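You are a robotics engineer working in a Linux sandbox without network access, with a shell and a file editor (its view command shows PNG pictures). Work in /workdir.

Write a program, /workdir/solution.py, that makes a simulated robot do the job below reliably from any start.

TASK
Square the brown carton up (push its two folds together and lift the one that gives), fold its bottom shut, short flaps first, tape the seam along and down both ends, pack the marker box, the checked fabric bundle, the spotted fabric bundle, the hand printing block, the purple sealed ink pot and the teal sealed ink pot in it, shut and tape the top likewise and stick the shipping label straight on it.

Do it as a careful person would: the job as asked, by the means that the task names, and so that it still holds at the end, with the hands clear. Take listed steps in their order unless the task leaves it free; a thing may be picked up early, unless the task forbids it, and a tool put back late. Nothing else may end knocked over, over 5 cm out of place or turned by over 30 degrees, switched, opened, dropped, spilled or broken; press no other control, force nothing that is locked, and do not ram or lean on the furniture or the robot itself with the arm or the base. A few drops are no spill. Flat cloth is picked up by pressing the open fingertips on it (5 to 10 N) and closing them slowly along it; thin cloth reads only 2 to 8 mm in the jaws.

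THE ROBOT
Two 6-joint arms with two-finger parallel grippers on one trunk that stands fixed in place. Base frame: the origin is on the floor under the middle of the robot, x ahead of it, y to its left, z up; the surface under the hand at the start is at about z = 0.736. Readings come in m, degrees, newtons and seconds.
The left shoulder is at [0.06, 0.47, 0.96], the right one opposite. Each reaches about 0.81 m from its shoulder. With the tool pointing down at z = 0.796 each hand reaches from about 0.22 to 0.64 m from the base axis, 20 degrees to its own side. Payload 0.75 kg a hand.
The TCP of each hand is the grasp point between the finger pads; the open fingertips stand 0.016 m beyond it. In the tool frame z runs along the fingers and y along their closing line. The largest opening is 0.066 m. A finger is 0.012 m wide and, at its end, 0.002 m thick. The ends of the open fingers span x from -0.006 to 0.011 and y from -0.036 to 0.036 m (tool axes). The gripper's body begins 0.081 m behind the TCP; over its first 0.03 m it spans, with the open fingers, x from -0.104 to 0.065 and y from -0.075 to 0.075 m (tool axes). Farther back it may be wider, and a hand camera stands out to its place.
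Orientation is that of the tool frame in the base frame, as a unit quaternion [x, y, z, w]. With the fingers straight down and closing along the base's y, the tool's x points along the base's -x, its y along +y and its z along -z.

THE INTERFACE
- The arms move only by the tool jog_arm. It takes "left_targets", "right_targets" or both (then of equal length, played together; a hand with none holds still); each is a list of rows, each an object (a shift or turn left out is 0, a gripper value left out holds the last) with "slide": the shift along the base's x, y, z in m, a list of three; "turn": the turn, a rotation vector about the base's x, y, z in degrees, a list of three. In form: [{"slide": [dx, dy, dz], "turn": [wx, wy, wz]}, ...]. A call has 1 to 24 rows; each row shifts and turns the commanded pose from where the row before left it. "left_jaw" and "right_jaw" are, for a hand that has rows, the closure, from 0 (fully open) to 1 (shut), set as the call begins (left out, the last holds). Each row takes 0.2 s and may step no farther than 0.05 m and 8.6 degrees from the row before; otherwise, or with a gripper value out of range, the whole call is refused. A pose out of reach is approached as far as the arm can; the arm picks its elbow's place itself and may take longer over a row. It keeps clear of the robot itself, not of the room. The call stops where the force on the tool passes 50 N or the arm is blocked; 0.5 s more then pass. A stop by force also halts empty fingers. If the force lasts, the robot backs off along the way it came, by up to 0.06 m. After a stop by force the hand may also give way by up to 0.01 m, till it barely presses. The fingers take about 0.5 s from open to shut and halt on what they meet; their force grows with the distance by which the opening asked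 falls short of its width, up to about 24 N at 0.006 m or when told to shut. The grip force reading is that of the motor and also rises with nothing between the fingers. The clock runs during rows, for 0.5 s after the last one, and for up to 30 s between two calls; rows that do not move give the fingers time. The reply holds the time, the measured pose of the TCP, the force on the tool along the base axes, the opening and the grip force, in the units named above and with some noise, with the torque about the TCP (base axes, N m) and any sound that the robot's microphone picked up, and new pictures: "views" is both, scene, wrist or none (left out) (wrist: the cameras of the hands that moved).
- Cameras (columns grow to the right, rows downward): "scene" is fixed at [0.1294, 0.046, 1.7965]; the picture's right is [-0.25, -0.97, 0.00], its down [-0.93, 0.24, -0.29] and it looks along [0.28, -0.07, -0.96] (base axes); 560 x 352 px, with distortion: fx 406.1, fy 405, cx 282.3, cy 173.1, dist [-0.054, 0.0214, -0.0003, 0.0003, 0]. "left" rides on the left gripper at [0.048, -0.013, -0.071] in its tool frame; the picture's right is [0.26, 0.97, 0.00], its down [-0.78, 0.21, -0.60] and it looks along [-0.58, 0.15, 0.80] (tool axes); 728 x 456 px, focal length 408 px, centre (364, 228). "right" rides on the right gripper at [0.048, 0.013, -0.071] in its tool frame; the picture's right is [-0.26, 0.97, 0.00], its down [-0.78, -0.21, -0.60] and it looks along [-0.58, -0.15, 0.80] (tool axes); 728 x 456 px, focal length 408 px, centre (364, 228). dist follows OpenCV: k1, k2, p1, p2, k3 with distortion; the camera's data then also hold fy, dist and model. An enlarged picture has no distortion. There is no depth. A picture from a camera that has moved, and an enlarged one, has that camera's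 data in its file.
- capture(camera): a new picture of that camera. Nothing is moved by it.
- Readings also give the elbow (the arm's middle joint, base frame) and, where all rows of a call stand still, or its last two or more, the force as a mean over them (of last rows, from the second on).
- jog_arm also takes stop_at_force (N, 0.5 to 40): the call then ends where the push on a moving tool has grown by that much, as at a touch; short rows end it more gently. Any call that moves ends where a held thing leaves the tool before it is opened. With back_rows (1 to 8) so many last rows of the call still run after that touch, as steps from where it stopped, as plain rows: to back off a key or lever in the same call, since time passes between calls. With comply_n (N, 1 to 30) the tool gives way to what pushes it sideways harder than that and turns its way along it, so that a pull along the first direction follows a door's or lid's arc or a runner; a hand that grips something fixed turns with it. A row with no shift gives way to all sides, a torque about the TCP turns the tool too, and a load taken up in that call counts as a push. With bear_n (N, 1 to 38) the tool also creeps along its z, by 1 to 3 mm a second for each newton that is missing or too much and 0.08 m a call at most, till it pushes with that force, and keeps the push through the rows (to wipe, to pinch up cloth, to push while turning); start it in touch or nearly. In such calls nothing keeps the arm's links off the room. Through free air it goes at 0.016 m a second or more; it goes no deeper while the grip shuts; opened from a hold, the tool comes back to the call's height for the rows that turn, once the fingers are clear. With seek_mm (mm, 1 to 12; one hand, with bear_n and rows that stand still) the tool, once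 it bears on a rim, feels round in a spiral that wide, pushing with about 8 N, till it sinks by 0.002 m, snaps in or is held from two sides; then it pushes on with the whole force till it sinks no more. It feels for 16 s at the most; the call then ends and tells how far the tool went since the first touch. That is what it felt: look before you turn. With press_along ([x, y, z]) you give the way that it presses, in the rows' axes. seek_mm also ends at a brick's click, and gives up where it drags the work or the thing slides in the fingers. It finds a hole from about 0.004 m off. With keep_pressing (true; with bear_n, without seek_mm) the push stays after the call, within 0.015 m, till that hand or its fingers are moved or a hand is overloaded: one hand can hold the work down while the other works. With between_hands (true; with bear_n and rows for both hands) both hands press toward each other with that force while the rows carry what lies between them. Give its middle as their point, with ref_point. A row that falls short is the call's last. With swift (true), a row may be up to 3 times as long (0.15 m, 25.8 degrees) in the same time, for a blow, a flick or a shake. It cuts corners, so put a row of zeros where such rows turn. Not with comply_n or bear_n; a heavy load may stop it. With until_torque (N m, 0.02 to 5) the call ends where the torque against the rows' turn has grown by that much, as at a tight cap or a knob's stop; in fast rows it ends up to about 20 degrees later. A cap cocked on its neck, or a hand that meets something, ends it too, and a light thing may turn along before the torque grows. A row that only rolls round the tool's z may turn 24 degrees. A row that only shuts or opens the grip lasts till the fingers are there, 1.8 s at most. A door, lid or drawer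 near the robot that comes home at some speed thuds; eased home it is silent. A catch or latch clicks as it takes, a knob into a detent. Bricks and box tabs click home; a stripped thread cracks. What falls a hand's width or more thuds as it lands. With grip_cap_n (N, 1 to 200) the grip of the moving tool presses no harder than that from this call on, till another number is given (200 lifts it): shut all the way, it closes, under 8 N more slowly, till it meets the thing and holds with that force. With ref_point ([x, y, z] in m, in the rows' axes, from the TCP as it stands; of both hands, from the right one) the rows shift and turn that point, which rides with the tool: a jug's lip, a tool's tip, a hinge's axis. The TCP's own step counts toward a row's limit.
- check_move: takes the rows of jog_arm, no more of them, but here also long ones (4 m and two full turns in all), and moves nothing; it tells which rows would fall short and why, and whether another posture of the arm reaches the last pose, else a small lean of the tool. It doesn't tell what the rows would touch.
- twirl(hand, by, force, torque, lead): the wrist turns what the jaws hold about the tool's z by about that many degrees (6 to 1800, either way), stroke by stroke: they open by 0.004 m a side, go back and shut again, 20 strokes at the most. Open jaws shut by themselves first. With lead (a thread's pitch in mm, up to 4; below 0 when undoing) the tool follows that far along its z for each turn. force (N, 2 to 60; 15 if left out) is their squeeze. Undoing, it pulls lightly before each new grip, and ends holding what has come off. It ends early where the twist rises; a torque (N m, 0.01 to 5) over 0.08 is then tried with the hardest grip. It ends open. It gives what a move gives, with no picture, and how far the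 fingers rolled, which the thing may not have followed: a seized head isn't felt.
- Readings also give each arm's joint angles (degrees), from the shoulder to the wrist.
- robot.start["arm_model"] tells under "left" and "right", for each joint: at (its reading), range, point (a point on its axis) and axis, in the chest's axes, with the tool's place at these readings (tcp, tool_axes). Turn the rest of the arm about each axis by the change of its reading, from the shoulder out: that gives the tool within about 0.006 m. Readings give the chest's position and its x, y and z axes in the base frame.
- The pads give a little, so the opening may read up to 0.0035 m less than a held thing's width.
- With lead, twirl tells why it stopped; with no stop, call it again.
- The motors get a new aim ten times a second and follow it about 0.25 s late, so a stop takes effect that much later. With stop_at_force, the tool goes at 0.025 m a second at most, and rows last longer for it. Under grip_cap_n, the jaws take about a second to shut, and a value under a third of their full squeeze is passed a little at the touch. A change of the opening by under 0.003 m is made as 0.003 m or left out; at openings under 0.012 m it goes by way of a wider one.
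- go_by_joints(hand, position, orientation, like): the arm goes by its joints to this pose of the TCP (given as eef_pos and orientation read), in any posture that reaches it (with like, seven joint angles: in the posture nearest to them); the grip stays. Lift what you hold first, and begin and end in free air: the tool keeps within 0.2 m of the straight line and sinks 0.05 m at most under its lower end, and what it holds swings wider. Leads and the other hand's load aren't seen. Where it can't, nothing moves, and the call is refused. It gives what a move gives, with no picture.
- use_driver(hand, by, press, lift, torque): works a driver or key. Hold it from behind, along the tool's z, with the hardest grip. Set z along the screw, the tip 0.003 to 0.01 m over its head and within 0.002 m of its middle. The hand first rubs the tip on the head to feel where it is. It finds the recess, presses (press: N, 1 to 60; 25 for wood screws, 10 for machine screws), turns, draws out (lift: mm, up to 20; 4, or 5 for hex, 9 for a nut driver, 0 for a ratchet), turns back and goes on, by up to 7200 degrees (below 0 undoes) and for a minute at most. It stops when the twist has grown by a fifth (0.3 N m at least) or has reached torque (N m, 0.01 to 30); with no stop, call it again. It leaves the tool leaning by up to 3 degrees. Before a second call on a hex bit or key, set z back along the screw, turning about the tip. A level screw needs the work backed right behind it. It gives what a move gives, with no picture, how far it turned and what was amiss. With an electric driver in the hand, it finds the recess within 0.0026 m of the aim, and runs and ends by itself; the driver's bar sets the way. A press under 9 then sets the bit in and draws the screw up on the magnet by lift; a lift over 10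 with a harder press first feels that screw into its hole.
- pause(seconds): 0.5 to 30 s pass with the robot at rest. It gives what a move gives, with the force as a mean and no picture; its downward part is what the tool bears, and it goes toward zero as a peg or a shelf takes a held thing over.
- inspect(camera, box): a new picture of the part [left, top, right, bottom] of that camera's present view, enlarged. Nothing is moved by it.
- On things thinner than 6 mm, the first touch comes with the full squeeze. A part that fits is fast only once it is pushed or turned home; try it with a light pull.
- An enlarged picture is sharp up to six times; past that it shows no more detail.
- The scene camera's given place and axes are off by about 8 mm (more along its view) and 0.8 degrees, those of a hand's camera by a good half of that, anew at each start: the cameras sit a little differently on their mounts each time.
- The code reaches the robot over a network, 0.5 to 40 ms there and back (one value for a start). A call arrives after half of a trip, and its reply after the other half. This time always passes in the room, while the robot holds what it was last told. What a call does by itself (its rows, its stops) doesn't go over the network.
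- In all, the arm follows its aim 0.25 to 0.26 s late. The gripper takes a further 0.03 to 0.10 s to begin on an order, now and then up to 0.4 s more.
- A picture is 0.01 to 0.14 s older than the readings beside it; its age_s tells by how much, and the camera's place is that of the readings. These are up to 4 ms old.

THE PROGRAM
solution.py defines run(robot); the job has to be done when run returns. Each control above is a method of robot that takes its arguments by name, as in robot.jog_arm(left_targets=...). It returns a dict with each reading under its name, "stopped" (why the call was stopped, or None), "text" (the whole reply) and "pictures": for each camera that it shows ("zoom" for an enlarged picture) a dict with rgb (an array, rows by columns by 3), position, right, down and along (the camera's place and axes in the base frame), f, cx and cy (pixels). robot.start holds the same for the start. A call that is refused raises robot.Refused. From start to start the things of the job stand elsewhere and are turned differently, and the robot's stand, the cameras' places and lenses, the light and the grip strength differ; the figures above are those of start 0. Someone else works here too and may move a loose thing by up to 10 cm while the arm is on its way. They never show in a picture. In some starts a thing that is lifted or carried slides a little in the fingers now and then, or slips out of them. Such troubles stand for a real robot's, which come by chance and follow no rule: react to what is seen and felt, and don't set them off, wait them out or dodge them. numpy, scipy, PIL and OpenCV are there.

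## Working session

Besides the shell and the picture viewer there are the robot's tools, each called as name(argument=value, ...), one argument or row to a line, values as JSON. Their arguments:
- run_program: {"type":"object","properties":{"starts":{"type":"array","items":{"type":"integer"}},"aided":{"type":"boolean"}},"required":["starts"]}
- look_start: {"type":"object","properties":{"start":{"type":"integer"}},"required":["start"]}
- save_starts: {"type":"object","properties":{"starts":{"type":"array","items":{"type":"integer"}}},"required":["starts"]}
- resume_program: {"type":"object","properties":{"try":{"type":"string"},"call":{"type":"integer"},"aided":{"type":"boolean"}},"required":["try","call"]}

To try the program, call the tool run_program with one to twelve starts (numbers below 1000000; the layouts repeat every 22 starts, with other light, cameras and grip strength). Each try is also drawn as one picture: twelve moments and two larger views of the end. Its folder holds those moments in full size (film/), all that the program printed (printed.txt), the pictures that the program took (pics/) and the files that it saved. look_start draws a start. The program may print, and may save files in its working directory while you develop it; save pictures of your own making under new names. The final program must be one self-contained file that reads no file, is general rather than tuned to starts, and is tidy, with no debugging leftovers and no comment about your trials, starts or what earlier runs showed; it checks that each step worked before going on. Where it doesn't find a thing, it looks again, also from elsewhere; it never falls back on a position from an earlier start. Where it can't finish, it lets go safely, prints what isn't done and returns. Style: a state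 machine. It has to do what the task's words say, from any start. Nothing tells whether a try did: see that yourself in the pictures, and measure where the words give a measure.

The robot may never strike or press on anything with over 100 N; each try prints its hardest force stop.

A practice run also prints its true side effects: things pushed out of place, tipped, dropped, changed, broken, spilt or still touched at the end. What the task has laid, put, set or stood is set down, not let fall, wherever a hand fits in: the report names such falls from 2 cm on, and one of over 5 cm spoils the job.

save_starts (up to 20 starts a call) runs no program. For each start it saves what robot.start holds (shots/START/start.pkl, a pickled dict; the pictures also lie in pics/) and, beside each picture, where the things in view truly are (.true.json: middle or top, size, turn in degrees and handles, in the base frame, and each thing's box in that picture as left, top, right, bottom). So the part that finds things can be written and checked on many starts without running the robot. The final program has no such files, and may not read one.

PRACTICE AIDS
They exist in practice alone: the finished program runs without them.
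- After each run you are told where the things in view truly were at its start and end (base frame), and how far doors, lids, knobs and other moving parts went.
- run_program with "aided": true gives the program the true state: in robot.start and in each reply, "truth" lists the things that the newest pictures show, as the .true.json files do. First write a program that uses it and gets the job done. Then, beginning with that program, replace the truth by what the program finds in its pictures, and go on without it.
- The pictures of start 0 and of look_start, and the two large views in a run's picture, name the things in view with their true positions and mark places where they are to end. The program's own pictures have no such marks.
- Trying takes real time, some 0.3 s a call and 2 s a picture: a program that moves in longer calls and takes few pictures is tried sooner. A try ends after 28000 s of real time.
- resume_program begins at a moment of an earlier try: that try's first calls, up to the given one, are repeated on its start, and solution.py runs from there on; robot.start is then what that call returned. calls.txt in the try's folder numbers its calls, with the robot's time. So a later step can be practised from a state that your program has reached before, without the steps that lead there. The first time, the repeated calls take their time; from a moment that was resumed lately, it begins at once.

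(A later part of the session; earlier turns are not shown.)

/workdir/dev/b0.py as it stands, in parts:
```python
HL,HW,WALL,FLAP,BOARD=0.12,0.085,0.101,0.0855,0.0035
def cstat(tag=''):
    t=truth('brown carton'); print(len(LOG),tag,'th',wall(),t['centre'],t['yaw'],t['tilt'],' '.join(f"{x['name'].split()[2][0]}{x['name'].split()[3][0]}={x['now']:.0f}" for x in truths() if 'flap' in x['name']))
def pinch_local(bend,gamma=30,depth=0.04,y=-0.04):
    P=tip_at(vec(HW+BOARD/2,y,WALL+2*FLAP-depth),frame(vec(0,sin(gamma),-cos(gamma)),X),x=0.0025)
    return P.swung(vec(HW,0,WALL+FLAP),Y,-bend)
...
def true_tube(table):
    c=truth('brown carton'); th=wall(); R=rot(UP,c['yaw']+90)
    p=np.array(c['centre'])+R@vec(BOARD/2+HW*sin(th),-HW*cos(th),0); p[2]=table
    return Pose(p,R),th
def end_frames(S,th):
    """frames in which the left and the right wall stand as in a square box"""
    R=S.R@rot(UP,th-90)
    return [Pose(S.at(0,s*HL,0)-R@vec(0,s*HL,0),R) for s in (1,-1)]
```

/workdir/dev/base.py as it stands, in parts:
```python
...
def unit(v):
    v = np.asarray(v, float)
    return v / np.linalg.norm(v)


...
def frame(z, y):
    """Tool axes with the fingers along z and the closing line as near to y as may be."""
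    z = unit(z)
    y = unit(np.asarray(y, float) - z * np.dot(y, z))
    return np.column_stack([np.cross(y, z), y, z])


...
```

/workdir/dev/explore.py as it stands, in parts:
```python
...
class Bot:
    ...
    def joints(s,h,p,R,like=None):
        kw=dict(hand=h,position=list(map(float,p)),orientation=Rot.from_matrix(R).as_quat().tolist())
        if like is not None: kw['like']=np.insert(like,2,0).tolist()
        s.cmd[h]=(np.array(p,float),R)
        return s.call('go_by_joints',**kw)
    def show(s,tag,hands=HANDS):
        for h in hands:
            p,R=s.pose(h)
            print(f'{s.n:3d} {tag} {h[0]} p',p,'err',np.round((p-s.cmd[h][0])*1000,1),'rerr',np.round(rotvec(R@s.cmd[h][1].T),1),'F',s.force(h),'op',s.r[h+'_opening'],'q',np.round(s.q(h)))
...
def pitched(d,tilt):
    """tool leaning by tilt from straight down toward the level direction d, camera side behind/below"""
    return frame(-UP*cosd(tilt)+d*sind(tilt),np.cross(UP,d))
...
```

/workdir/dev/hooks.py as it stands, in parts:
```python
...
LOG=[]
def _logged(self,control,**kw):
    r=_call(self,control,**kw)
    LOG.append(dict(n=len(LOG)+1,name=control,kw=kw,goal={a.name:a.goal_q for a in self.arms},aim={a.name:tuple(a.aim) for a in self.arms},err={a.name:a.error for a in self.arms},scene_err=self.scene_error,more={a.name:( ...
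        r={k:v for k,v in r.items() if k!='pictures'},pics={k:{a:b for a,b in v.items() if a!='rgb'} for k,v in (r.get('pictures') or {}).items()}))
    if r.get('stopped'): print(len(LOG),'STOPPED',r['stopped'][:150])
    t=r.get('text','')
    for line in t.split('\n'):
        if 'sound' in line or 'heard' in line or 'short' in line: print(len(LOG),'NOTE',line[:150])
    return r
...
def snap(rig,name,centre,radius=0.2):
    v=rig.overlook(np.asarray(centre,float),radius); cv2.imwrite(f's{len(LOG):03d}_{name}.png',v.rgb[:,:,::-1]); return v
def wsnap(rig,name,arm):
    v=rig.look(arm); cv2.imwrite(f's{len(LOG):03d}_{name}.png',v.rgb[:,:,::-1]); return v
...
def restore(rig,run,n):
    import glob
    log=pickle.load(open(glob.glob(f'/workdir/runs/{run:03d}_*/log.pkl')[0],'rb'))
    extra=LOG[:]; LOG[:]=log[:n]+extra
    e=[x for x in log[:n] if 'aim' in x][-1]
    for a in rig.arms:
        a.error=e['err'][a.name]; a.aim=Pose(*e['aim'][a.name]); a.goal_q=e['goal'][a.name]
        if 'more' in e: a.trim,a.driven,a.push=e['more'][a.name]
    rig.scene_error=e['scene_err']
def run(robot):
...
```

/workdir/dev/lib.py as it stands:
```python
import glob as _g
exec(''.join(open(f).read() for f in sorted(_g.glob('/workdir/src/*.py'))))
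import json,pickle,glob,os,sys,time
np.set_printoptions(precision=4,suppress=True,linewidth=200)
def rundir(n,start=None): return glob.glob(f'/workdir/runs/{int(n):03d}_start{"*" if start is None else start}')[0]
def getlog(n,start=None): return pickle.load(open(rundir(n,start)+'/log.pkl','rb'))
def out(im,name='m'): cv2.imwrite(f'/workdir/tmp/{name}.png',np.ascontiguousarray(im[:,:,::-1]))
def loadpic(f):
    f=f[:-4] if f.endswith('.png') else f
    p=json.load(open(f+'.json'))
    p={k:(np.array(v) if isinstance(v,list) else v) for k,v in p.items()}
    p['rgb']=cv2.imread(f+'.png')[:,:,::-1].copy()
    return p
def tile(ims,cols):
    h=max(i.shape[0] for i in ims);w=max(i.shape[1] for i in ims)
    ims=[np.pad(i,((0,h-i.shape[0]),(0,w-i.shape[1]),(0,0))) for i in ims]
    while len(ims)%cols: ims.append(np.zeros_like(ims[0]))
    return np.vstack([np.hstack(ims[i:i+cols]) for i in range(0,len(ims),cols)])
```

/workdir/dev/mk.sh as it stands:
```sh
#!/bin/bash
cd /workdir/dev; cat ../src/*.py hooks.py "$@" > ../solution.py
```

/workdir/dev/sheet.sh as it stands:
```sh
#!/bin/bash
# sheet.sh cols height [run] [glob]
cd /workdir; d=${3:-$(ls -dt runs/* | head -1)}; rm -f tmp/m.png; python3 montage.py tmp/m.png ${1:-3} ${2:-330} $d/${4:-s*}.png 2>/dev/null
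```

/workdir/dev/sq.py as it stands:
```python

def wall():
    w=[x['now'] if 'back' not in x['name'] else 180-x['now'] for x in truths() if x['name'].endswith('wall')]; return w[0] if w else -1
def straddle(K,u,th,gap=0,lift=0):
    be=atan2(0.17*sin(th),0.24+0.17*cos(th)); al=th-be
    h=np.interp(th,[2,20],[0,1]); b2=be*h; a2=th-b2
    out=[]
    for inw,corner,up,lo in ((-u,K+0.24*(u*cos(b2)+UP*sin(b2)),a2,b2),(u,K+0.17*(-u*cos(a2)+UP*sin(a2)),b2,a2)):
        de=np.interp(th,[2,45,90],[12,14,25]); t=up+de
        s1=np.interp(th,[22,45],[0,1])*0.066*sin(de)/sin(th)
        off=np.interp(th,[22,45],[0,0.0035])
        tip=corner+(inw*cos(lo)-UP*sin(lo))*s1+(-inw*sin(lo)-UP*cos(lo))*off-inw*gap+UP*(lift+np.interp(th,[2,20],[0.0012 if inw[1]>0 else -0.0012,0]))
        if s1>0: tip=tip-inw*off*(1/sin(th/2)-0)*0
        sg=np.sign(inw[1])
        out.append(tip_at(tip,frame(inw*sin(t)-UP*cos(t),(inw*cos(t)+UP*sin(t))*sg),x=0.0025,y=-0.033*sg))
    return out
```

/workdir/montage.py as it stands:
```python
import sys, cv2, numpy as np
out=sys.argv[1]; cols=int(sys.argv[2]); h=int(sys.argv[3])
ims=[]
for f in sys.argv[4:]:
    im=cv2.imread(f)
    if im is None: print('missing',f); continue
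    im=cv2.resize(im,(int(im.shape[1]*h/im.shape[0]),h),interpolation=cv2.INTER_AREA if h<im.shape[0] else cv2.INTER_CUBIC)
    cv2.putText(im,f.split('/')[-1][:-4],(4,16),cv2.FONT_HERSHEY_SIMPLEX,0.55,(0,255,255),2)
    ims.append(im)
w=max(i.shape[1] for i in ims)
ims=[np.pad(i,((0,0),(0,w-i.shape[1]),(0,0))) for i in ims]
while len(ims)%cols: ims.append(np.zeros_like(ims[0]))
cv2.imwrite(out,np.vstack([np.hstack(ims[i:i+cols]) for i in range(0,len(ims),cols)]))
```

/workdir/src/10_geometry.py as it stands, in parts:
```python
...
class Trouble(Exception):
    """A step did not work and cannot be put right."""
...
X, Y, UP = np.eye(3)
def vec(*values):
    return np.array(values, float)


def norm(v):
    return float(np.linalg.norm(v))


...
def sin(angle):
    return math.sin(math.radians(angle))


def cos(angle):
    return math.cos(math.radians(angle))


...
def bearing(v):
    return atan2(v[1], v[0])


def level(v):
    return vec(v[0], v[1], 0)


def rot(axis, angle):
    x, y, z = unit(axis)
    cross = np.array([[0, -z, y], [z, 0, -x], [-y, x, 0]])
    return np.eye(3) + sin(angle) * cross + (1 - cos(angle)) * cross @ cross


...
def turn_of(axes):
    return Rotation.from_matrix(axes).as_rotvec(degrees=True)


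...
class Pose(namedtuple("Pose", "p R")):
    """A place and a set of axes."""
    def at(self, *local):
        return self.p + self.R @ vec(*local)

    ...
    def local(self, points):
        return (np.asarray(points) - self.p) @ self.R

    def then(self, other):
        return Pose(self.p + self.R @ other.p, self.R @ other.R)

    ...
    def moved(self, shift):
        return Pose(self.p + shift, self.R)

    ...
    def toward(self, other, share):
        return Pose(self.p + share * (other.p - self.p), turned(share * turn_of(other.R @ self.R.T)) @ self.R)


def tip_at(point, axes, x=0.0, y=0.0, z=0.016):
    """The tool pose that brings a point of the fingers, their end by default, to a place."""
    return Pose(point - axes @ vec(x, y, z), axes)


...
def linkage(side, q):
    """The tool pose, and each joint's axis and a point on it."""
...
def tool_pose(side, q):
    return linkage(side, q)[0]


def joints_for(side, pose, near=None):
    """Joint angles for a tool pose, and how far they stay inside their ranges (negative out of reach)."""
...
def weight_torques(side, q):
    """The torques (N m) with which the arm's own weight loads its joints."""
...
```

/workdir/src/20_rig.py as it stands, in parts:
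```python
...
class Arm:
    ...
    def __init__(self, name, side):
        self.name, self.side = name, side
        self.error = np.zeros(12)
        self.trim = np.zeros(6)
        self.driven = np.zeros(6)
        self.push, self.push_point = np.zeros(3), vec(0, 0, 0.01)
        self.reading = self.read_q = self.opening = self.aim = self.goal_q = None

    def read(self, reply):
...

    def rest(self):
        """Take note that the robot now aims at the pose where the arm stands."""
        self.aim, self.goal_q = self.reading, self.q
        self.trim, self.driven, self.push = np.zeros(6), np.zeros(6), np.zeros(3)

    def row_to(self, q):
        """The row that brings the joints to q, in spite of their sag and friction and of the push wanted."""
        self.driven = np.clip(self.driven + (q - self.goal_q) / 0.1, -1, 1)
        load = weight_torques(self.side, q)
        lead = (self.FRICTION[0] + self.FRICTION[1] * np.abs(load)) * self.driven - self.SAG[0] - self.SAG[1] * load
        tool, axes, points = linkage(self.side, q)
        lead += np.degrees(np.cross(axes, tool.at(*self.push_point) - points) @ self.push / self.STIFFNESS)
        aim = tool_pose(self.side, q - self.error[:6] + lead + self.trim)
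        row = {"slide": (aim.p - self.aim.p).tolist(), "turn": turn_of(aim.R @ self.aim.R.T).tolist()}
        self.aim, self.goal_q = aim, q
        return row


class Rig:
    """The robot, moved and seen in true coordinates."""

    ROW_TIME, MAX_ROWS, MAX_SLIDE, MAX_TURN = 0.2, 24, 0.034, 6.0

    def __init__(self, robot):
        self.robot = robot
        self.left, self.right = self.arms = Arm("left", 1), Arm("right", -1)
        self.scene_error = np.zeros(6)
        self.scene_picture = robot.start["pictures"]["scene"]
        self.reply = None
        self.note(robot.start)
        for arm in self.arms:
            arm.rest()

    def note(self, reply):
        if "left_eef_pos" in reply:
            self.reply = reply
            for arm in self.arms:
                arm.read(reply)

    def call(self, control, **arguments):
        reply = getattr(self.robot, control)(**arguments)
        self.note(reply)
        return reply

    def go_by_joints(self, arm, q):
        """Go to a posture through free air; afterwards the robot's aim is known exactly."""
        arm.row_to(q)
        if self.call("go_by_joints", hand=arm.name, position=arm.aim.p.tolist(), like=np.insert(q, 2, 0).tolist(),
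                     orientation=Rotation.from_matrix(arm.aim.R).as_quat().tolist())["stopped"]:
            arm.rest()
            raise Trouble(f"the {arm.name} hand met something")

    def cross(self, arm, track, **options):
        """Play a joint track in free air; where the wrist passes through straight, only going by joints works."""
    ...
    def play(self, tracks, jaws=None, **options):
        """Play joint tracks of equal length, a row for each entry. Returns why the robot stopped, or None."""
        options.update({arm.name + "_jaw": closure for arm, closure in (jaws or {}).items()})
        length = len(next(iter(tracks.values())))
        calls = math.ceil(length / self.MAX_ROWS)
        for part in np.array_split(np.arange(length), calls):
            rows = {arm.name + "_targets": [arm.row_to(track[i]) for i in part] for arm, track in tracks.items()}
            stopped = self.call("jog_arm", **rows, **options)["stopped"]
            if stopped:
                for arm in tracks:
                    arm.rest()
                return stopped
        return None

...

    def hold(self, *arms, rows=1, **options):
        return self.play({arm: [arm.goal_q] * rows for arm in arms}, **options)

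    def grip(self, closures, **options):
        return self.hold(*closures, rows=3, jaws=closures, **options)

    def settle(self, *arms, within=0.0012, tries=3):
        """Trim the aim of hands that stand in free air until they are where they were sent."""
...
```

resume_program(
  try="039_start0",
  call=128,
  aided=true,
)

```text
start 0: the program ran to its end; ended at 179 s after 9 calls; force stops 0; side effects: none; picture: runs/040_start0/film.png
truly, at the start (base frame, m): brown carton middle [0.433, 0.046, 0.738], turned -90.0 degrees; marker box middle [0.609, 0.271, 0.746], turned -94.0 degrees; brown carton inside top [0.388, 0.047, 0.824], turned -90.0 degrees; checked fabric bundle middle [0.354, 0.337, 0.752], turned -85.0 degrees; spotted fabric bundle middle [0.499, 0.336, 0.752], turned -85.0 degrees; hand printing block middle [0.509, 0.236, 0.757], turned -82.0 degrees; sealed ink pot middle [0.329, 0.237, 0.756], turned -70.0 degrees; sealed ink pot middle [0.419, 0.237, 0.756], turned -70.0 degrees; shipping label middle [0.425, -0.494, 0.811], turned -90.0 degrees; brown carton back bottom flap middle [0.338, -0.123, 0.747], turned to 0.0 degrees (shut 90.0, open 0.0); brown carton front bottom flap middle [0.339, 0.047, 0.738], turned to 0.0 degrees (shut 90.0, open 0.0); brown carton left bottom flap middle [0.343, 0.082, 0.744], turned to 0.0 degrees (shut 90.0, open 0.0); brown carton back wall middle [0.432, -0.123, 0.747], turned to 178.0 degrees (shut 90.0, open 0.0); tissue paper pack middle [0.555, 0.531, 0.751], turned -88.0 degrees; brown carton left wall middle [0.433, 0.082, 0.744], turned to 2.0 degrees (shut 90.0, open 0.0); brown carton back top flap middle [0.526, -0.124, 0.747], turned to 0.0 degrees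 (shut 90.0, open 0.0)
truly, at the end (base frame, m): brown carton middle [0.382, -0.196, 0.872], turned -41.0 degrees; marker box middle [0.609, 0.271, 0.746], turned -94.0 degrees; brown carton inside top [0.439, -0.131, 0.917], turned -41.0 degrees; checked fabric bundle middle [0.354, 0.337, 0.752], turned -85.0 degrees; spotted fabric bundle middle [0.499, 0.336, 0.752], turned -85.0 degrees; hand printing block middle [0.509, 0.236, 0.757], turned -82.0 degrees; sealed ink pot middle [0.329, 0.237, 0.756], turned -70.0 degrees; sealed ink pot middle [0.419, 0.237, 0.756], turned -70.0 degrees; shipping label middle [0.425, -0.494, 0.811], turned -90.0 degrees; brown carton front bottom flap middle [0.381, -0.197, 0.966], turned to -1.4 degrees (shut 90.0, open 0.0); brown carton left bottom flap middle [0.378, -0.079, 0.939], turned to 61.9 degrees (shut 90.0, open 0.0); brown carton back bottom flap middle [0.501, -0.071, 0.966], turned to 0.3 degrees (shut 90.0, open 0.0); brown carton left wall middle [0.35, -0.053, 0.872], turned to 87.7 degrees (shut 90.0, open 0.0); brown carton right bottom flap middle [0.502, -0.185, 0.926], turned to 80.0 degrees (shut 90.0, open 0.0); brown carton back wall middle [0.502, -0.071, 0.872], turned to 92.3 degrees (shut 90.0, open 0.0); brown carton right wall middle [0.533, -0.214, 0.872], turned to 87.7 degrees (shut 90.0, open 0.0)
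truly, parts that move: brown carton back bottom flap turns from 90 (shut) to 0 (open) degrees: 0 at the start, -2.1 to 3.2 on the way, 0.3 at the end; brown carton front bottom flap turns from 90 (shut) to 0 (open) degrees: 0 at the start, -1.4 to 0 on the way, -1.4 at the end; brown carton left bottom flap turns from 90 (shut) to 0 (open) degrees: 0 at the start, 0 to 121.2 on the way, 61.9 at the end; brown carton back wall turns from 90 (shut) to 0 (open) degrees: 178 at the start, 92.3 to 178 on the way, 92.3 at the end; brown carton left wall turns from 90 (shut) to 0 (open) degrees: 2 at the start, 2 to 87.7 on the way, 87.7 at the end; brown carton back top flap turns from 90 (shut) to 0 (open) degrees: 0 at the start, 0 to 17.3 on the way, 4.9 at the end; brown carton right bottom flap turns from 90 (shut) to 0 (open) degrees: 95.7 at the start, 80 to 128.3 on the way, 80 at the end; brown carton right wall turns from 90 (shut) to 0 (open) degrees: 87.6 at the start, 87.6 to 87.7 on the way, 87.7 at the end
131 a th 87.6 [0.379, -0.192, 0.872] -42.0 90 bb=1 rb=106 lb=42 fb=-1
    e [ 0. -1. -2.] [-0.  4. -2.] box [-0.  0.] 0
135 deep th 87.7 [0.382, -0.196, 0.872] -41.0 90 lb=121 fb=-1 bb=0 lt=-1 rb=80
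    e [-1. -4.  6.] [0. 1. 0.] box [-1. -3.] 1
137 up th 87.7 [0.382, -0.196, 0.872] -41.0 90 fb=-1 lb=62 bb=0 rb=80
    e [-1. -1.  0.] [0. 1. 0.] box [-1. -3.] 1
[ 0.4414 -0.1328  0.736 ] 49.00000000000001
```

```bash
cd /workdir; cat runs/038_start0/printed.txt; ls runs/038_start0; dev/sheet.sh 3 330 runs/038_start0
```

```text
96 sq th 90.0 [0.321, -0.142, 0.872] -63.0 90 bb=2 lb=2 rb=-1 fb=-0
    e [-1. -1.  0.] [-1.  1. -1.] box [-1. -2.] 2
99 first th 90.1 [0.33, -0.158, 0.872] -64.0 90 lb=42 bb=-0 rb=-1 fb=-0 lt=-1
    e [24.  2.  9.] [  2. -17.  -1.] box [  1. -22.] 1
102 free th 82.2 [0.324, -0.17, 0.872] -59.0 90 lb=34 rb=-1 bb=-0 fb=-3 lt=-1
    e [ 1. -3.  7.] [-0.  5. -2.] box [-10. -34.] 6
106 30 th 82.5 [0.323, -0.17, 0.872] -59.0 90 lb=34 rb=22 bb=-1 fb=-3 lt=-1
    e [ 0. -3.  7.] [  2. -13.   1.] box [-1.  1.] 0
108 64 th 83.4 [0.322, -0.171, 0.872] -60.0 90 lb=36 rb=55 bb=-6 fb=-2 lt=-1
    e [-1. -3.  7.] [  4. -10.   5.] box [-2.  0.] -1
110 90 th 87.3 [0.361, -0.195, 0.872] -53.0 90 lb=78 bb=-5 rb=82 fb=-3 lt=-1
    e [29. -2. 13.] [  2. -25.  10.] box [ 19. -24.] 6
113 gap th 87.7 [0.38, -0.191, 0.872] -42.0 90 rb=96 bb=-2 lb=42 fb=-1 bt=10
    e [ 0. -1. -1.] [ 1. -5.  2.] box [17.  9.] 11
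[ 0.4326 -0.146   0.736 ] 37.0
calls.txt
film
film.png
log.pkl
pics
printed.txt
s096_sq.png
s099_first.png
s102_free.png
s106_30.png
s108_64.png
s110_90.png
s113_gap.png
s114_l.png
s115_r.png
solution.py
```

View /workdir/tmp/m.png

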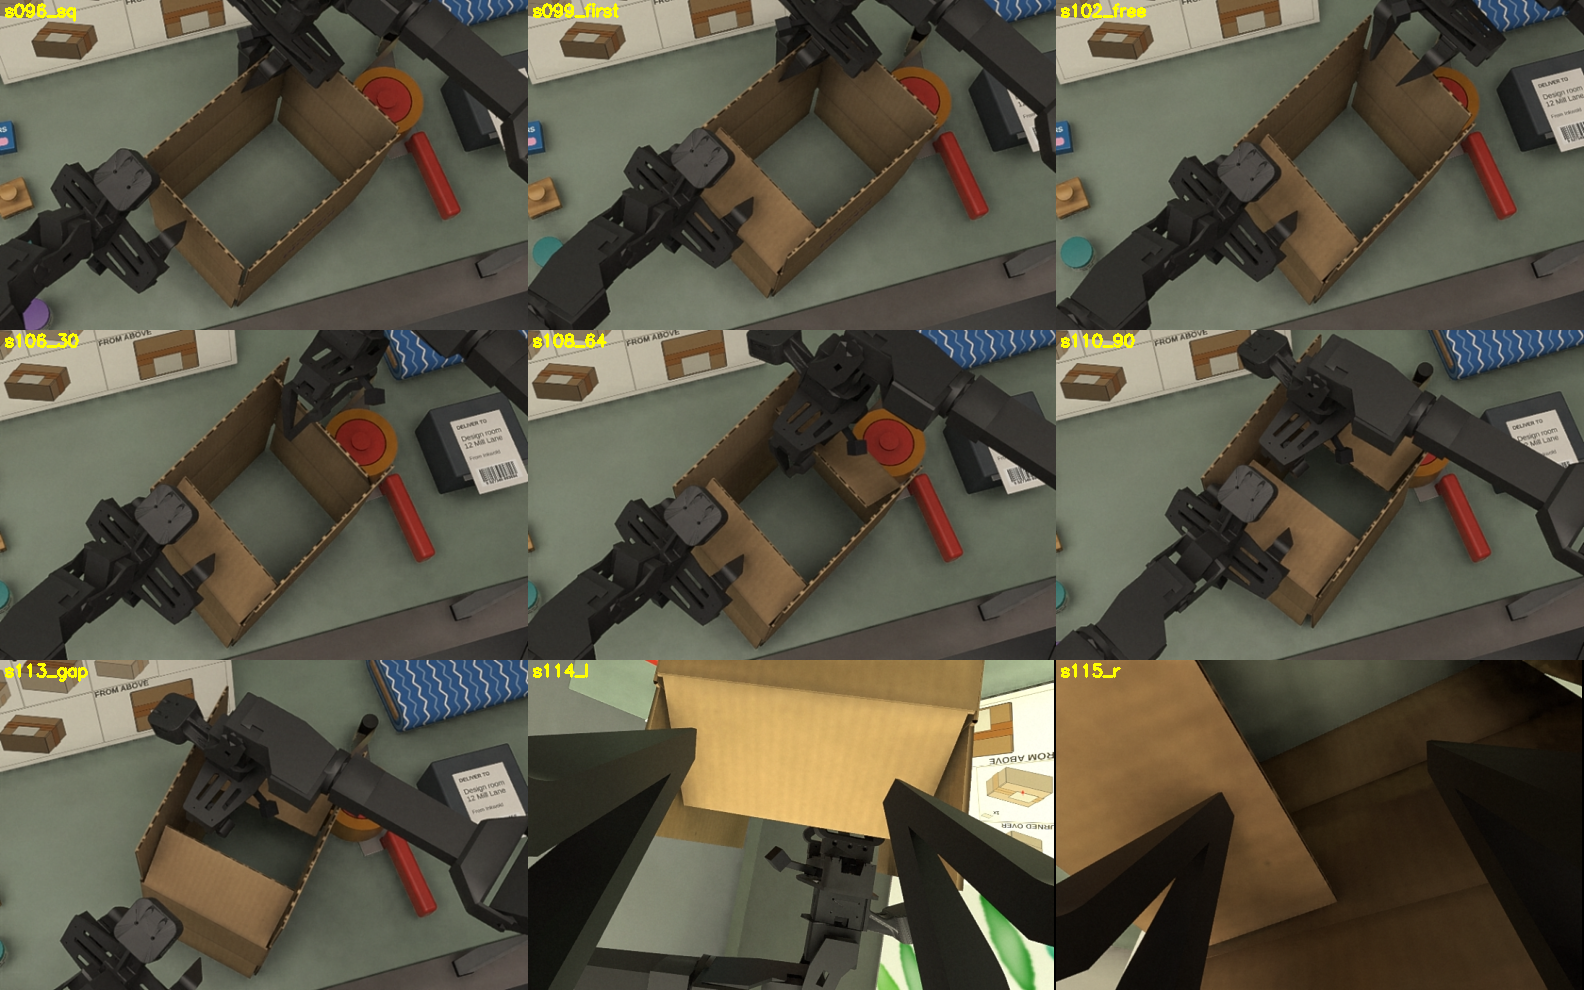

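```bash
cd /workdir; python3 - <<'E'
s=open('src/20_rig.py').read()
old=s[s.index('    def rest(self):'):s.index('class Rig:')]
new='''    def rest(self):
        """Take note that the robot now aims at the pose where the arm stands."""
        self.aim, self.goal_q = self.reading, self.q
        self.trim, self.driven, self.push, self.pushing = np.zeros(6), np.zeros(6), np.zeros(3), np.zeros(3)

    def levers(self, q):
        tool, axes, points = linkage(self.side, q)
        return np.cross(axes, tool.at(*self.push_point) - points)

    def lag(self):
        return self.goal.at(*self.push_point) - self.pose.at(*self.push_point)

    def stiffness(self, direction):
        """The force (N/m) with which the arm resists being pushed along a direction."""
        return 1 / ((self.levers(self.goal_q) @ direction) ** 2 / self.STIFFNESS).sum()

    def aims(self, track):
        """The poses to command so that the joints follow a track in spite of sag, friction and the push wanted."""
        aims = []
        for q, push in zip(track, np.linspace(self.pushing, self.push, len(track) + 1)[1:]):
            self.driven = np.clip(self.driven + (q - self.goal_q) / 0.1, -1, 1)
            self.goal_q, self.pushing = q, push
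            load = weight_torques(self.side, q)
            lead = (self.FRICTION[0] + self.FRICTION[1] * np.abs(load)) * self.driven - self.SAG[0] - self.SAG[1] * load
            lead += np.degrees(self.levers(q) @ push / self.STIFFNESS)
            aims.append(tool_pose(self.side, q - self.error[:6] + lead + self.trim))
        return aims

    def row_to(self, aim):
        row = {"slide": (aim.p - self.aim.p).tolist(), "turn": turn_of(aim.R @ self.aim.R.T).tolist()}
        self.aim = aim
        return row


def steps_between(a, b, slide, turn):
    return math.ceil(max(norm(b.p - a.p) / slide, norm(turn_of(b.R @ a.R.T)) / turn, 1e-9))


def subdivided(paths, slide, turn):
    """Paths of equal length, given from their starts, in steps that are small enough and keep time."""
    steps = {arm: [] for arm in paths}
    for leg in range(1, len(next(iter(paths.values())))):
        count = max(steps_between(path[leg - 1], path[leg], slide, turn) for path in paths.values())
        for arm, path in paths.items():
            steps[arm] += [path[leg - 1].toward(path[leg], step / count) for step in range(1, count + 1)]
    return steps


'''
s=s.replace(old,new)
s=s.replace('''        self.push, self.push_point = np.zeros(3), vec(0, 0, 0.01)
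''','''        self.push, self.pushing, self.push_point = np.zeros(3), np.zeros(3), vec(0, 0, 0.01)
''')
s=s.replace("    ROW_TIME, MAX_ROWS, MAX_SLIDE, MAX_TURN = 0.2, 24, 0.034, 6.0","    ROW_TIME, MAX_ROWS, MAX_SLIDE, MAX_TURN = 0.2, 24, 0.049, 8.5")
s=s.replace("        arm.row_to(q)\n","        arm.aim = arm.aims([q])[0]\n")
old=s[s.index("        length = len(next(iter(tracks.values())))"):s.index("    def hold(self")]
new='''        aims = subdivided({arm: [arm.aim] + arm.aims(track) for arm, track in tracks.items()},
                          self.MAX_SLIDE, self.MAX_TURN)
        length = len(next(iter(aims.values())))
        for part in np.array_split(np.arange(length), math.ceil(length / self.MAX_ROWS)):
            rows = {arm.name + "_targets": [arm.row_to(aims[arm][i]) for i in part] for arm in tracks}
            stopped = self.call("jog_arm", **rows, **options)["stopped"]
            if stopped:
                for arm in tracks:
                    arm.rest()
                return stopped
        return None

    def pace(self, speed):
        """The shift and the turn of a row at a speed."""
        return speed * self.ROW_TIME, float(np.clip(speed * self.ROW_TIME * 230, 2, 7))

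    def move(self, paths, speed=0.15, **options):
        """Take each hand straight to a pose, or through a list of poses; all hands keep step."""
        paths = {arm: [arm.goal] + ([path] if isinstance(path, Pose) else list(path)) for arm, path in paths.items()}
        tracks = {arm: [arm.goal_q] for arm in paths}
        for arm, poses in subdivided(paths, *self.pace(speed)).items():
            for pose in poses:
                q, margin = joints_for(arm.side, pose, tracks[arm][-1])
                if margin < 0:
                    raise Trouble(f"the {arm.name} hand cannot reach {np.round(pose.p, 2)}")
                tracks[arm].append(q)
        return self.play({arm: track[1:] for arm, track in tracks.items()}, **options)

    def swing(self, goals, speed=0.2, **options):
        """Take each hand to a pose or a posture by even turns of its joints."""
        ends, rows = {}, 1
        for arm, goal in goals.items():
            ends[arm], margin = joints_for(arm.side, goal) if isinstance(goal, Pose) else (goal, 0)
            if margin < 0:
                raise Trouble(f"the {arm.name} hand cannot reach {np.round(goal.p, 2)}")
            way = {arm: [tool_pose(arm.side, q) for q in np.linspace(arm.goal_q, ends[arm], 3)]}
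            rows = max(rows, len(subdivided(way, *self.pace(speed))[arm]),
                       math.ceil(np.abs(ends[arm] - arm.goal_q).max() / 8))
        return self.play({arm: np.linspace(arm.goal_q, end, rows + 1)[1:] for arm, end in ends.items()}, **options)

'''
s=s.replace(old,new)
open('src/20_rig.py','w').write(s)
h=open('dev/hooks.py').read()
h=h.replace("more={a.name:(a.trim.copy(),a.driven.copy(),a.push.copy()) for a in self.arms}","more={a.name:(a.trim.copy(),a.driven.copy(),a.pushing.copy()) for a in self.arms},pp={a.name:a.push_point for a in self.arms}")
h=h.replace("a.trim,a.driven,a.push=e['more'][a.name]\n","a.trim,a.driven,a.push=e['more'][a.name]; a.pushing=a.push\n        if 'pp' in e: a.push_point=e['pp'][a.name]\n")
open('dev/hooks.py','w').write(h)
E
cd dev; cat > f0.py <<'E'

class Flap:
    def __init__(s,S,H,inward):
        s.inward=S.R@inward; short=abs(inward[1])>0.5
        s.hinge=S.at(0,0,H-BOARD*short)-s.inward*(HL if short else HW); s.across=S.R@(X if short else Y); s.size=1 if short else 1.5
    def out(s,phi): return UP*sin(phi)-s.inward*cos(phi)
    def point(s,phi,r,t): return s.hinge+s.across*t+r*(UP*cos(phi)+s.inward*sin(phi))+BOARD*s.out(phi)
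def touching(point,out,A,y=0.0,gap=0.0):
    return tip_at(point+out*(0.006*abs(A[:,0]@out)+0.0012*abs(A[:,1]@out)+gap),A,x=0.0025,y=y)
class Stroke:
    def __init__(s,arm,flap,r,t,axes,y=0.0):
        s.arm,s.flap,s.r,s.t,s.axes,s.y=arm,flap,r,t,axes,y; s.extra=0
    def pose(s,phi,gap=0): return touching(s.flap.point(phi,s.r,s.t),s.flap.out(phi),s.axes(phi),s.y,gap)
    def force(s,phi): return max(0,(0.04+0.0026*phi)*s.flap.size/s.r+s.extra)
def bend(rig,strokes,angles,after=None):
    for phi in angles:
        for s in strokes: s.arm.push_point=vec(0.0025,s.y,0.016); s.arm.push=-s.flap.out(phi)*s.force(phi)
        rig.move({s.arm:s.pose(phi) for s in strokes},speed=0.04)
        for s in strokes:
            n=-s.flap.out(phi); print(len(LOG),s.arm.name[0],phi,'f %.1f'%s.force(phi),'lag n %.1f r %.1f t %.1f'%(s.arm.lag()@n*1000,s.arm.lag()@s.flap.out(phi+90)*1000,s.arm.lag()@s.flap.across*1000),'k %.2f'%(s.arm.stiffness(n)/1000))
            s.extra=np.clip(s.extra+0.7*s.arm.stiffness(n)*(s.arm.lag()@n),-4,5)
        if after: after(phi)
def lever(short,long,phi,lean,r1=0.05,x0=0.04,r2=0.04,dy=0.022,phis=91):
    P1=short.point(phis,r1,x0)+UP*0.003; P2=long.point(phi,r2,HL-r1-dy)+long.out(phi)*0.004
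    d=P2-P1; y=unit(d)*np.sign(lean[:,1]@d); z=lean[:,2]-y*(y@lean[:,2])
    return tip_at((P1+P2)/2,frame(z,y),x=0.0025),norm(d)-0.002
E
cat > /workdir/tmp/t.py <<'E'
exec(open('/workdir/dev/lib.py').read()); exec(open('/workdir/dev/b0.py').read()); exec(open('/workdir/dev/f0.py').read())
S=Pose(vec(0.40,-0.10,0.736),rot(UP,25))
for H in (WALL+FLAP,WALL+BOARD):
    lf,rf,bf,ff=[Flap(S,H,d) for d in (-Y,Y,-X,X)]
    A=pitched(lf.inward,55)
    print(S.R.T@A)
    for phi in (0,15,30,45,55):
        P,op=lever(lf,bf,phi,A); q,m=joints_for(1,P)
        print(phi,round(op,4),q.round(),round(m),'z',S.R.T@P.R[:,2],'rail',S.local(P.at(0,0.075,-0.085))-UP*H,S.local(P.at(0,-0.075,-0.085))-UP*H,'cam',S.local(P.at(0.055,-0.013,-0.075))-UP*H,'blk',S.local(P.at(-0.085,0,-0.1))-UP*H)
E
python3 /workdir/tmp/t.py
```

```text
[[ 0.      1.     -0.    ]
 [ 0.5736  0.     -0.8192]
 [-0.8192 -0.     -0.5736]]
0 0.0664 [  49.   24.   95.   69.   12. -117.] 46 z [ 0.0422 -0.838  -0.544 ] rail [0.118  0.1184 0.1191] [0.0028 0.1666 0.036 ] cam [0.086  0.1626 0.0303] blk [0.0054 0.1176 0.1393]
15 0.059 [  50.   24.   96.   75.   11. -130.] 45 z [ 0.0461 -0.8451 -0.5326] rail [0.106  0.1163 0.1239] [0.0029 0.1703 0.0292] cam [0.0859 0.1613 0.032 ] blk [-0.0078  0.1224  0.1325]
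30 0.0508 [  50.   24.   96.   74.   11. -136.] 39 z [ 0.0319 -0.8426 -0.5376] rail [0.0952 0.112  0.1273] [0.0058 0.1744 0.0243] cam [0.0872 0.159  0.0346] blk [-0.0181  0.1267  0.1254]
45 0.0422 [  50.   24.   95.   61.   14. -129.] 46 z [ 0.0008 -0.8199 -0.5725] rail [0.0861 0.1039 0.13  ] [0.0114 0.1783 0.0234] cam [0.09   0.155  0.0393] blk [-0.025   0.1291  0.1199]
55 0.0365 [  50.   25.   92.   47.   19. -120.] 45 z [-0.0281 -0.7836 -0.6206] rail [0.0811 0.0947 0.1317] [0.0166 0.1803 0.0266] cam [0.0926 0.1507 0.0445] blk [-0.0274  0.1283  0.1185]
[[ 0.      1.     -0.    ]
 [ 0.5736  0.     -0.8192]
 [-0.8192 -0.     -0.5736]]
0 0.0664 [  49.   33.   98.  124.   14. -173.] 2 z [ 0.0422 -0.838  -0.544 ] rail [0.118  0.1184 0.1191] [0.0028 0.1666 0.036 ] cam [0.086  0.1626 0.0303] blk [0.0054 0.1176 0.1393]
15 0.059 [ 50.  33.  99. 131.  14. 173.] 2 z [ 0.0461 -0.8451 -0.5326] rail [0.106  0.1163 0.1239] [0.0029 0.1703 0.0292] cam [0.0859 0.1613 0.032 ] blk [-0.0078  0.1224  0.1325]
30 0.0508 [ 50.  33.  99. 129.  14. 169.] 6 z [ 0.0319 -0.8426 -0.5376] rail [0.0952 0.112  0.1273] [0.0058 0.1744 0.0243] cam [0.0872 0.159  0.0346] blk [-0.0181  0.1267  0.1254]
45 0.0422 [ 50.  33.  98. 111.  13. 179.] -4 z [ 0.0008 -0.8199 -0.5725] rail [0.0861 0.1039 0.13  ] [0.0114 0.1783 0.0234] cam [0.09   0.155  0.0393] blk [-0.025   0.1291  0.1199]
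55 0.0365 [  50.   33.   95.   86.   14. -160.] 15 z [-0.0281 -0.7836 -0.6206] rail [0.0811 0.0947 0.1317] [0.0166 0.1803 0.0266] cam [0.0926 0.1507 0.0445] blk [-0.0274  0.1283  0.1185]
```

```bash
cd /workdir/dev; sed -i 's/A=pitched(lf.inward,55)/A=pitched(lf.inward,42)/; s/lever(lf,bf,phi,A)/lever(lf,bf,phi,A,r1=0.045,dy=0.027)/' ../tmp/t.py; python3 ../tmp/t.py | grep rail
cat > f1.py <<'E'

def main(robot):
    rig=Rig(robot); restore(rig,31,85); L,R=rig.arms; table=0.736; H=WALL+FLAP
    S=Pose(vec(0.395,-0.10,table),rot(UP,25))
    def see(tag,name=None):
        snap(rig,name or str(tag),S.p+UP*0.2,0.2); cstat(tag); T=true_tube(table)[0]; print('    box',np.round(S.local(T.p)*1000)[:2],round(bearing(T.R[:,0])-bearing(S.R[:,0])))
    P=S.then(pinch_local(2)); rig.move({R:[R.goal.moved(UP*0.01),P.moved(UP*0.01),P,P.moved(S.R@vec(0.006,0,-0.006))]},speed=0.04); S=S.moved(S.R@vec(0.008,0,0))
    lf,rf,bf,ff=[Flap(S,H,d) for d in (-Y,Y,-X,X)]
    A=pitched(lf.inward,42); A1=A@rot(UP,25); print((S.R.T@A1)[:,1])
    sl=Stroke(L,lf,0.045,0.04,lambda p:A1,y=-0.034)
    rig.swing({L:sl.pose(0,0.13)},jaws={L:0}); rig.settle(L)
    rig.move({L:sl.pose(0,0.01)},speed=0.06); see('sq')
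    def after(phi):
        R.push=-level(L.push)
        if phi%30==0: see(phi)
    bend(rig,[sl],range(0,91,15),after)
    R.push=np.zeros(3); rig.grip({R:0.4}); rig.move({R:[R.goal.moved(S.R@vec(-0.005,-0.03,0.055)),R.goal.moved(S.R@vec(-0.07,-0.1,0.06))]},speed=0.08)
    see('free'); S,th=true_tube(table); lf,rf,bf,ff=[Flap(S,H,d) for d in (-Y,Y,-X,X)]
    sr=Stroke(R,rf,0.055,0.0,lambda p:pitched(rf.inward,42))
    P=sr.pose(0,0.02); rig.swing({R:P.moved(UP*0.045)},jaws={R:1}); rig.move({R:[P,sr.pose(0,0.003)]},speed=0.08)
    def after(phi):
        if phi%45==0 and phi: see(phi)
    bend(rig,[sr],range(15,91,15),after)
E
./mk.sh sq.py b0.py f0.py f1.py
```

```text
0 0.0681 [ 51.  25.  88.  12.  20. -62.] 45 z [ 0.1086 -0.7319 -0.6728] rail [0.1098 0.1051 0.1308] [-0.0025  0.1628  0.0499] cam [0.0809 0.1626 0.0487] blk [-0.0035  0.0971  0.1435]
15 0.0609 [ 52.  24.  91.  12.  17. -68.] 46 z [ 0.1126 -0.7511 -0.6505] rail [0.0977 0.1039 0.134 ] [-0.0022  0.1682  0.0425] cam [0.0807 0.1618 0.0489] blk [-0.0166  0.1047  0.1364]
30 0.053 [ 52.  24.  91.  17.  16. -80.] 46 z [ 0.0934 -0.7578 -0.6457] rail [0.0872 0.1002 0.1358] [0.0013 0.1737 0.0372] cam [0.0826 0.1594 0.0501] blk [-0.0264  0.1117  0.1292]
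45 0.0449 [ 52.  24.  90.  21.  20. -90.] 46 z [ 0.0533 -0.7387 -0.6719] rail [0.0787 0.0921 0.1368] [0.0082 0.1783 0.0363] cam [0.0863 0.1546 0.0537] blk [-0.0323  0.1164  0.1235]
55 0.0395 [ 51.  26.  86.  20.  26. -94.] 44 z [ 0.0187 -0.7003 -0.7136] rail [0.074  0.0828 0.137 ] [0.0142 0.1802 0.0398] cam [0.0895 0.1492 0.0582] blk [-0.0341  0.1168  0.1218]
0 0.0681 [ 51.  32.  93.  29.   8. -80.] 38 z [ 0.1086 -0.7319 -0.6728] rail [0.1098 0.1051 0.1308] [-0.0025  0.1628  0.0499] cam [0.0809 0.1626 0.0487] blk [-0.0035  0.0971  0.1435]
15 0.0609 [ 52.  32.  95.  42.   5. -98.] 38 z [ 0.1126 -0.7511 -0.6505] rail [0.0977 0.1039 0.134 ] [-0.0022  0.1682  0.0425] cam [0.0807 0.1618 0.0489] blk [-0.0166  0.1047  0.1364]
30 0.053 [  52.   32.   95.   56.    5. -120.] 38 z [ 0.0934 -0.7578 -0.6457] rail [0.0872 0.1002 0.1358] [0.0013 0.1737 0.0372] cam [0.0826 0.1594 0.0501] blk [-0.0264  0.1117  0.1292]
45 0.0449 [  52.   32.   94.   48.    9. -118.] 38 z [ 0.0533 -0.7387 -0.6719] rail [0.0787 0.0921 0.1368] [0.0082 0.1783 0.0363] cam [0.0863 0.1546 0.0537] blk [-0.0323  0.1164  0.1235]
55 0.0395 [  51.   33.   91.   36.   15. -111.] 37 z [ 0.0187 -0.7003 -0.7136] rail [0.074  0.0828 0.137 ] [0.0142 0.1802 0.0398] cam [0.0895 0.1492 0.0582] blk [-0.0341  0.1168  0.1218]
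```

resume_program(
  try="031_start0",
  call=85,
  aided=true,
)

```text
start 0: the program ran to its end; ended at 156 s after 34 calls; force stops 0; side effects: kit carton back bottom is still touched; kit carton right bottom is still touched; kit carton left bottom is still touched; picture: runs/041_start0/film.png
truly, at the start (base frame, m): brown carton middle [0.433, 0.046, 0.738], turned -90.0 degrees; marker box middle [0.609, 0.271, 0.746], turned -94.0 degrees; brown carton inside top [0.388, 0.047, 0.824], turned -90.0 degrees; checked fabric bundle middle [0.354, 0.337, 0.752], turned -85.0 degrees; spotted fabric bundle middle [0.499, 0.336, 0.752], turned -85.0 degrees; hand printing block middle [0.509, 0.236, 0.757], turned -82.0 degrees; sealed ink pot middle [0.329, 0.237, 0.756], turned -70.0 degrees; sealed ink pot middle [0.419, 0.237, 0.756], turned -70.0 degrees; shipping label middle [0.425, -0.494, 0.811], turned -90.0 degrees; brown carton back bottom flap middle [0.338, -0.123, 0.747], turned to 0.0 degrees (shut 90.0, open 0.0); brown carton front bottom flap middle [0.339, 0.047, 0.738], turned to 0.0 degrees (shut 90.0, open 0.0); brown carton left bottom flap middle [0.343, 0.082, 0.744], turned to 0.0 degrees (shut 90.0, open 0.0); brown carton back wall middle [0.432, -0.123, 0.747], turned to 178.0 degrees (shut 90.0, open 0.0); tissue paper pack middle [0.555, 0.531, 0.751], turned -88.0 degrees; brown carton left wall middle [0.433, 0.082, 0.744], turned to 2.0 degrees (shut 90.0, open 0.0); brown carton back top flap middle [0.526, -0.124, 0.747], turned to 0.0 degrees (shut 90.0, open 0.0)
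truly, at the end (base frame, m): brown carton middle [0.329, -0.049, 0.872], turned -44.0 degrees; marker box middle [0.609, 0.271, 0.746], turned -94.0 degrees; brown carton inside top [0.389, 0.014, 0.917], turned -44.0 degrees; checked fabric bundle middle [0.354, 0.337, 0.752], turned -85.0 degrees; spotted fabric bundle middle [0.499, 0.336, 0.752], turned -85.0 degrees; hand printing block middle [0.509, 0.236, 0.757], turned -82.0 degrees; sealed ink pot middle [0.329, 0.237, 0.756], turned -70.0 degrees; sealed ink pot middle [0.419, 0.237, 0.756], turned -70.0 degrees; shipping label middle [0.425, -0.494, 0.811], turned -90.0 degrees; brown carton right bottom flap middle [0.502, -0.136, 0.962], turned to 4.3 degrees (shut 90.0, open 0.0); brown carton back bottom flap middle [0.504, -0.058, 0.966], turned to -6.2 degrees (shut 90.0, open 0.0); brown carton right wall middle [0.502, -0.14, 0.872], turned to 38.5 degrees (shut 90.0, open 0.0); brown carton back wall middle [0.501, -0.061, 0.872], turned to 141.4 degrees (shut 90.0, open 0.0); brown carton left bottom flap middle [0.326, 0.004, 0.954], turned to 36.8 degrees (shut 90.0, open 0.0); brown carton left wall middle [0.328, 0.03, 0.872], turned to 38.5 degrees (shut 90.0, open 0.0); brown carton front bottom flap middle [0.314, -0.064, 0.96], turned to -30.5 degrees (shut 90.0, open 0.0)
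truly, parts that move: brown carton back bottom flap turns from 90 (shut) to 0 (open) degrees: 0 at the start, -6.2 to 2 on the way, -6.2 at the end; brown carton front bottom flap turns from 90 (shut) to 0 (open) degrees: 0 at the start, -30.6 to 0 on the way, -30.5 at the end; brown carton left bottom flap turns from 90 (shut) to 0 (open) degrees: 0 at the start, 0 to 38.3 on the way, 36.8 at the end; brown carton back wall turns from 90 (shut) to 0 (open) degrees: 178 at the start, 122.3 to 178 on the way, 141.4 at the end; brown carton left wall turns from 90 (shut) to 0 (open) degrees: 2 at the start, 2 to 57.7 on the way, 38.5 at the end; brown carton back top flap turns from 90 (shut) to 0 (open) degrees: 0 at the start, -0.3 to 0 on the way, -0.3 at the end; brown carton right bottom flap turns from 90 (shut) to 0 (open) degrees: -0.6 at the start, -0.6 to 9.8 on the way, 4.3 at the end; brown carton right wall turns from 90 (shut) to 0 (open) degrees: 46.2 at the start, 38.5 to 57.7 on the way, 38.5 at the end
[ 0.9063 -0.3141  0.2828]
94 sq th 51.0 [0.309, -0.033, 0.872] -61.0 90 bb=2 rb=-1 lb=4 fb=-1
    box [14. 48.] 4
95 l 0 f 0.9 lag n 5.3 r 0.1 t -12.1 k 1.30
96 0 th 53.7 [0.307, -0.045, 0.872] -61.0 90 bb=1 rb=-1 lb=6 fb=-2
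    box [ 9. 42.] 4
97 l 15 f 6.6 lag n 4.8 r 1.2 t -17.0 k 1.86
98 l 30 f 7.6 lag n 5.4 r 2.6 t -18.5 k 1.74
99 30 th 56.400000000000006 [0.305, -0.067, 0.872] -58.0 90 bb=-0 rb=-1 lb=15 fb=-6
    box [ 2. 30.] 7
100 l 45 f 8.5 lag n 5.3 r 2.2 t -21.5 k 1.14
101 l 60 f 9.4 lag n 7.6 r 2.1 t -21.5 k 0.73
102 60 th 54.400000000000006 [0.311, -0.066, 0.872] -58.0 90 bb=-0 rb=-1 lb=26 fb=-14
    box [ 7. 26.] 7
103 l 75 f 10.2 lag n 10.8 r 2.8 t -22.0 k 0.52
104 l 90 f 11.1 lag n 15.0 r 3.9 t -22.4 k 0.42
105 90 th 54.400000000000006 [0.311, -0.066, 0.872] -58.0 90 bb=-0 rb=-1 lb=35 fb=-22
    box [ 7. 26.] 7
108 free th 54.400000000000006 [0.305, -0.07, 0.872] -58.0 90 rb=-1 bb=-3 lb=35 fb=-22
    box [-1. 25.] 7
112 r 15 f 1.4 lag n 9.4 r 6.9 t -2.0 k 0.29
113 r 30 f 4.1 lag n -7.1 r 1.2 t 1.3 k 0.34
114 r 45 f 3.1 lag n -0.7 r 1.9 t -0.2 k 0.43
115 45 th 42.4 [0.323, -0.055, 0.872] -47.0 90 rb=9 bb=-6 lb=38 fb=-30
    box [22.  2.] 11
116 r 60 f 3.6 lag n -3.1 r 6.4 t 0.6 k 0.53
117 r 75 f 3.1 lag n -3.1 r 10.2 t 0.8 k 0.61
118 r 90 f 2.5 lag n -3.5 r 13.0 t -0.3 k 0.60
119 90 th 38.5 [0.329, -0.049, 0.872] -44.0 90 rb=4 bb=-6 lb=37 fb=-30
    box [30.  3.] 14
```

```bash
cd /workdir; dev/sheet.sh 3 300 runs/041_start0 's0*'
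```

```text
(no output)
```

View /workdir/tmp/m.png

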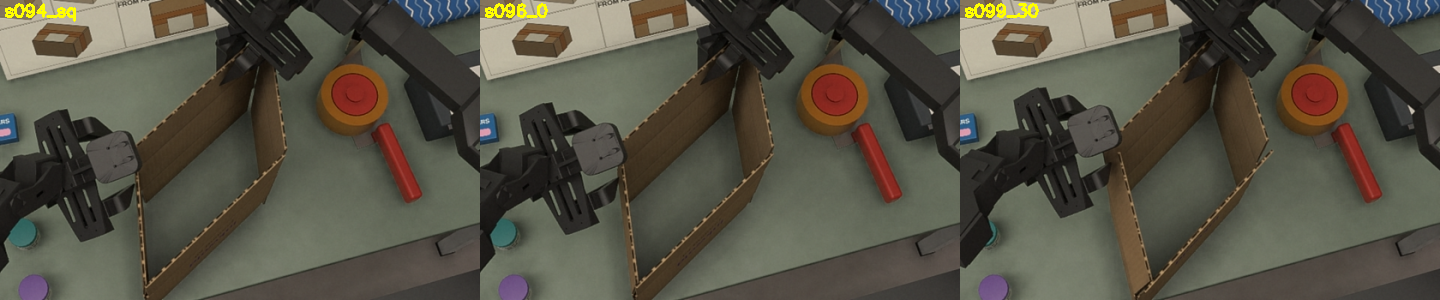

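```bash
cd /workdir/dev; cat > f1.py <<'E'

def main(robot):
    rig=Rig(robot); restore(rig,35,101); L,R=rig.arms; table=0.736; H=WALL+FLAP
    S=Pose(vec(0.41,-0.09,table),rot(UP,25))
    def see(tag,name=None):
        snap(rig,name or str(tag),S.p+UP*0.2,0.2); cstat(tag); T=true_tube(table)[0]; print('    box',np.round(S.local(T.p)*1000)[:2],round(bearing(T.R[:,0])-bearing(S.R[:,0])))
    see('a'); S,th=true_tube(table); show(rig,'a')
    bf,ff=[Flap(S,H,d) for d in (-X,X)]
    lf,rf=[Flap(E,H,d) for E,d in zip(end_frames(S,th),(-Y,Y))]
    st=[Stroke(a,f,0.045,0.04,lambda p,a=a,f=f:pitched(f.inward,42)@rot(UP,25*a.side),y=-0.034*a.side) for a,f in ((L,lf),(R,rf))]
    rig.swing({s.arm:s.pose(0,0.03).moved(UP*0.06) for s in st},jaws={L:0,R:0})
    rig.move({s.arm:s.pose(0,0.012) for s in st}); rig.settle(L,R)
    def after(phi):
        if phi%30==0 and phi: see(phi)
    bend(rig,st,range(0,91,15),after)
    for phi in (0,12,24,36,48):
        po={s.arm:lever(s.flap,bf,phi,pitched(s.flap.inward,42),r1=0.045,dy=0.027,side=s.arm.side) for s in st}
        for s in st: s.arm.push=-UP*s.force(90)-bf.out(phi)*0.5*(0.04*(phi>0)+0.0026*phi)*1.5/0.04
        rig.move({a:p[0] for a,p in po.items()},jaws={a:max(0,1-p[1]/0.066) for a,p in po.items()},speed=0.03); show(rig,'lev')
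        if phi%24==0: see(f'lev{phi}')
    wsnap(rig,'l',L); wsnap(rig,'r',R)
E
sed -i 's/dy=0.022,phis=91):/dy=0.022,phis=91,side=1):/; s/P2=long.point(phi,r2,HL-r1-dy)/P2=long.point(phi,r2,side*(HL-r1-dy))/' f0.py
./mk.sh sq.py b0.py f0.py f1.py
```

```text
(no output)
```

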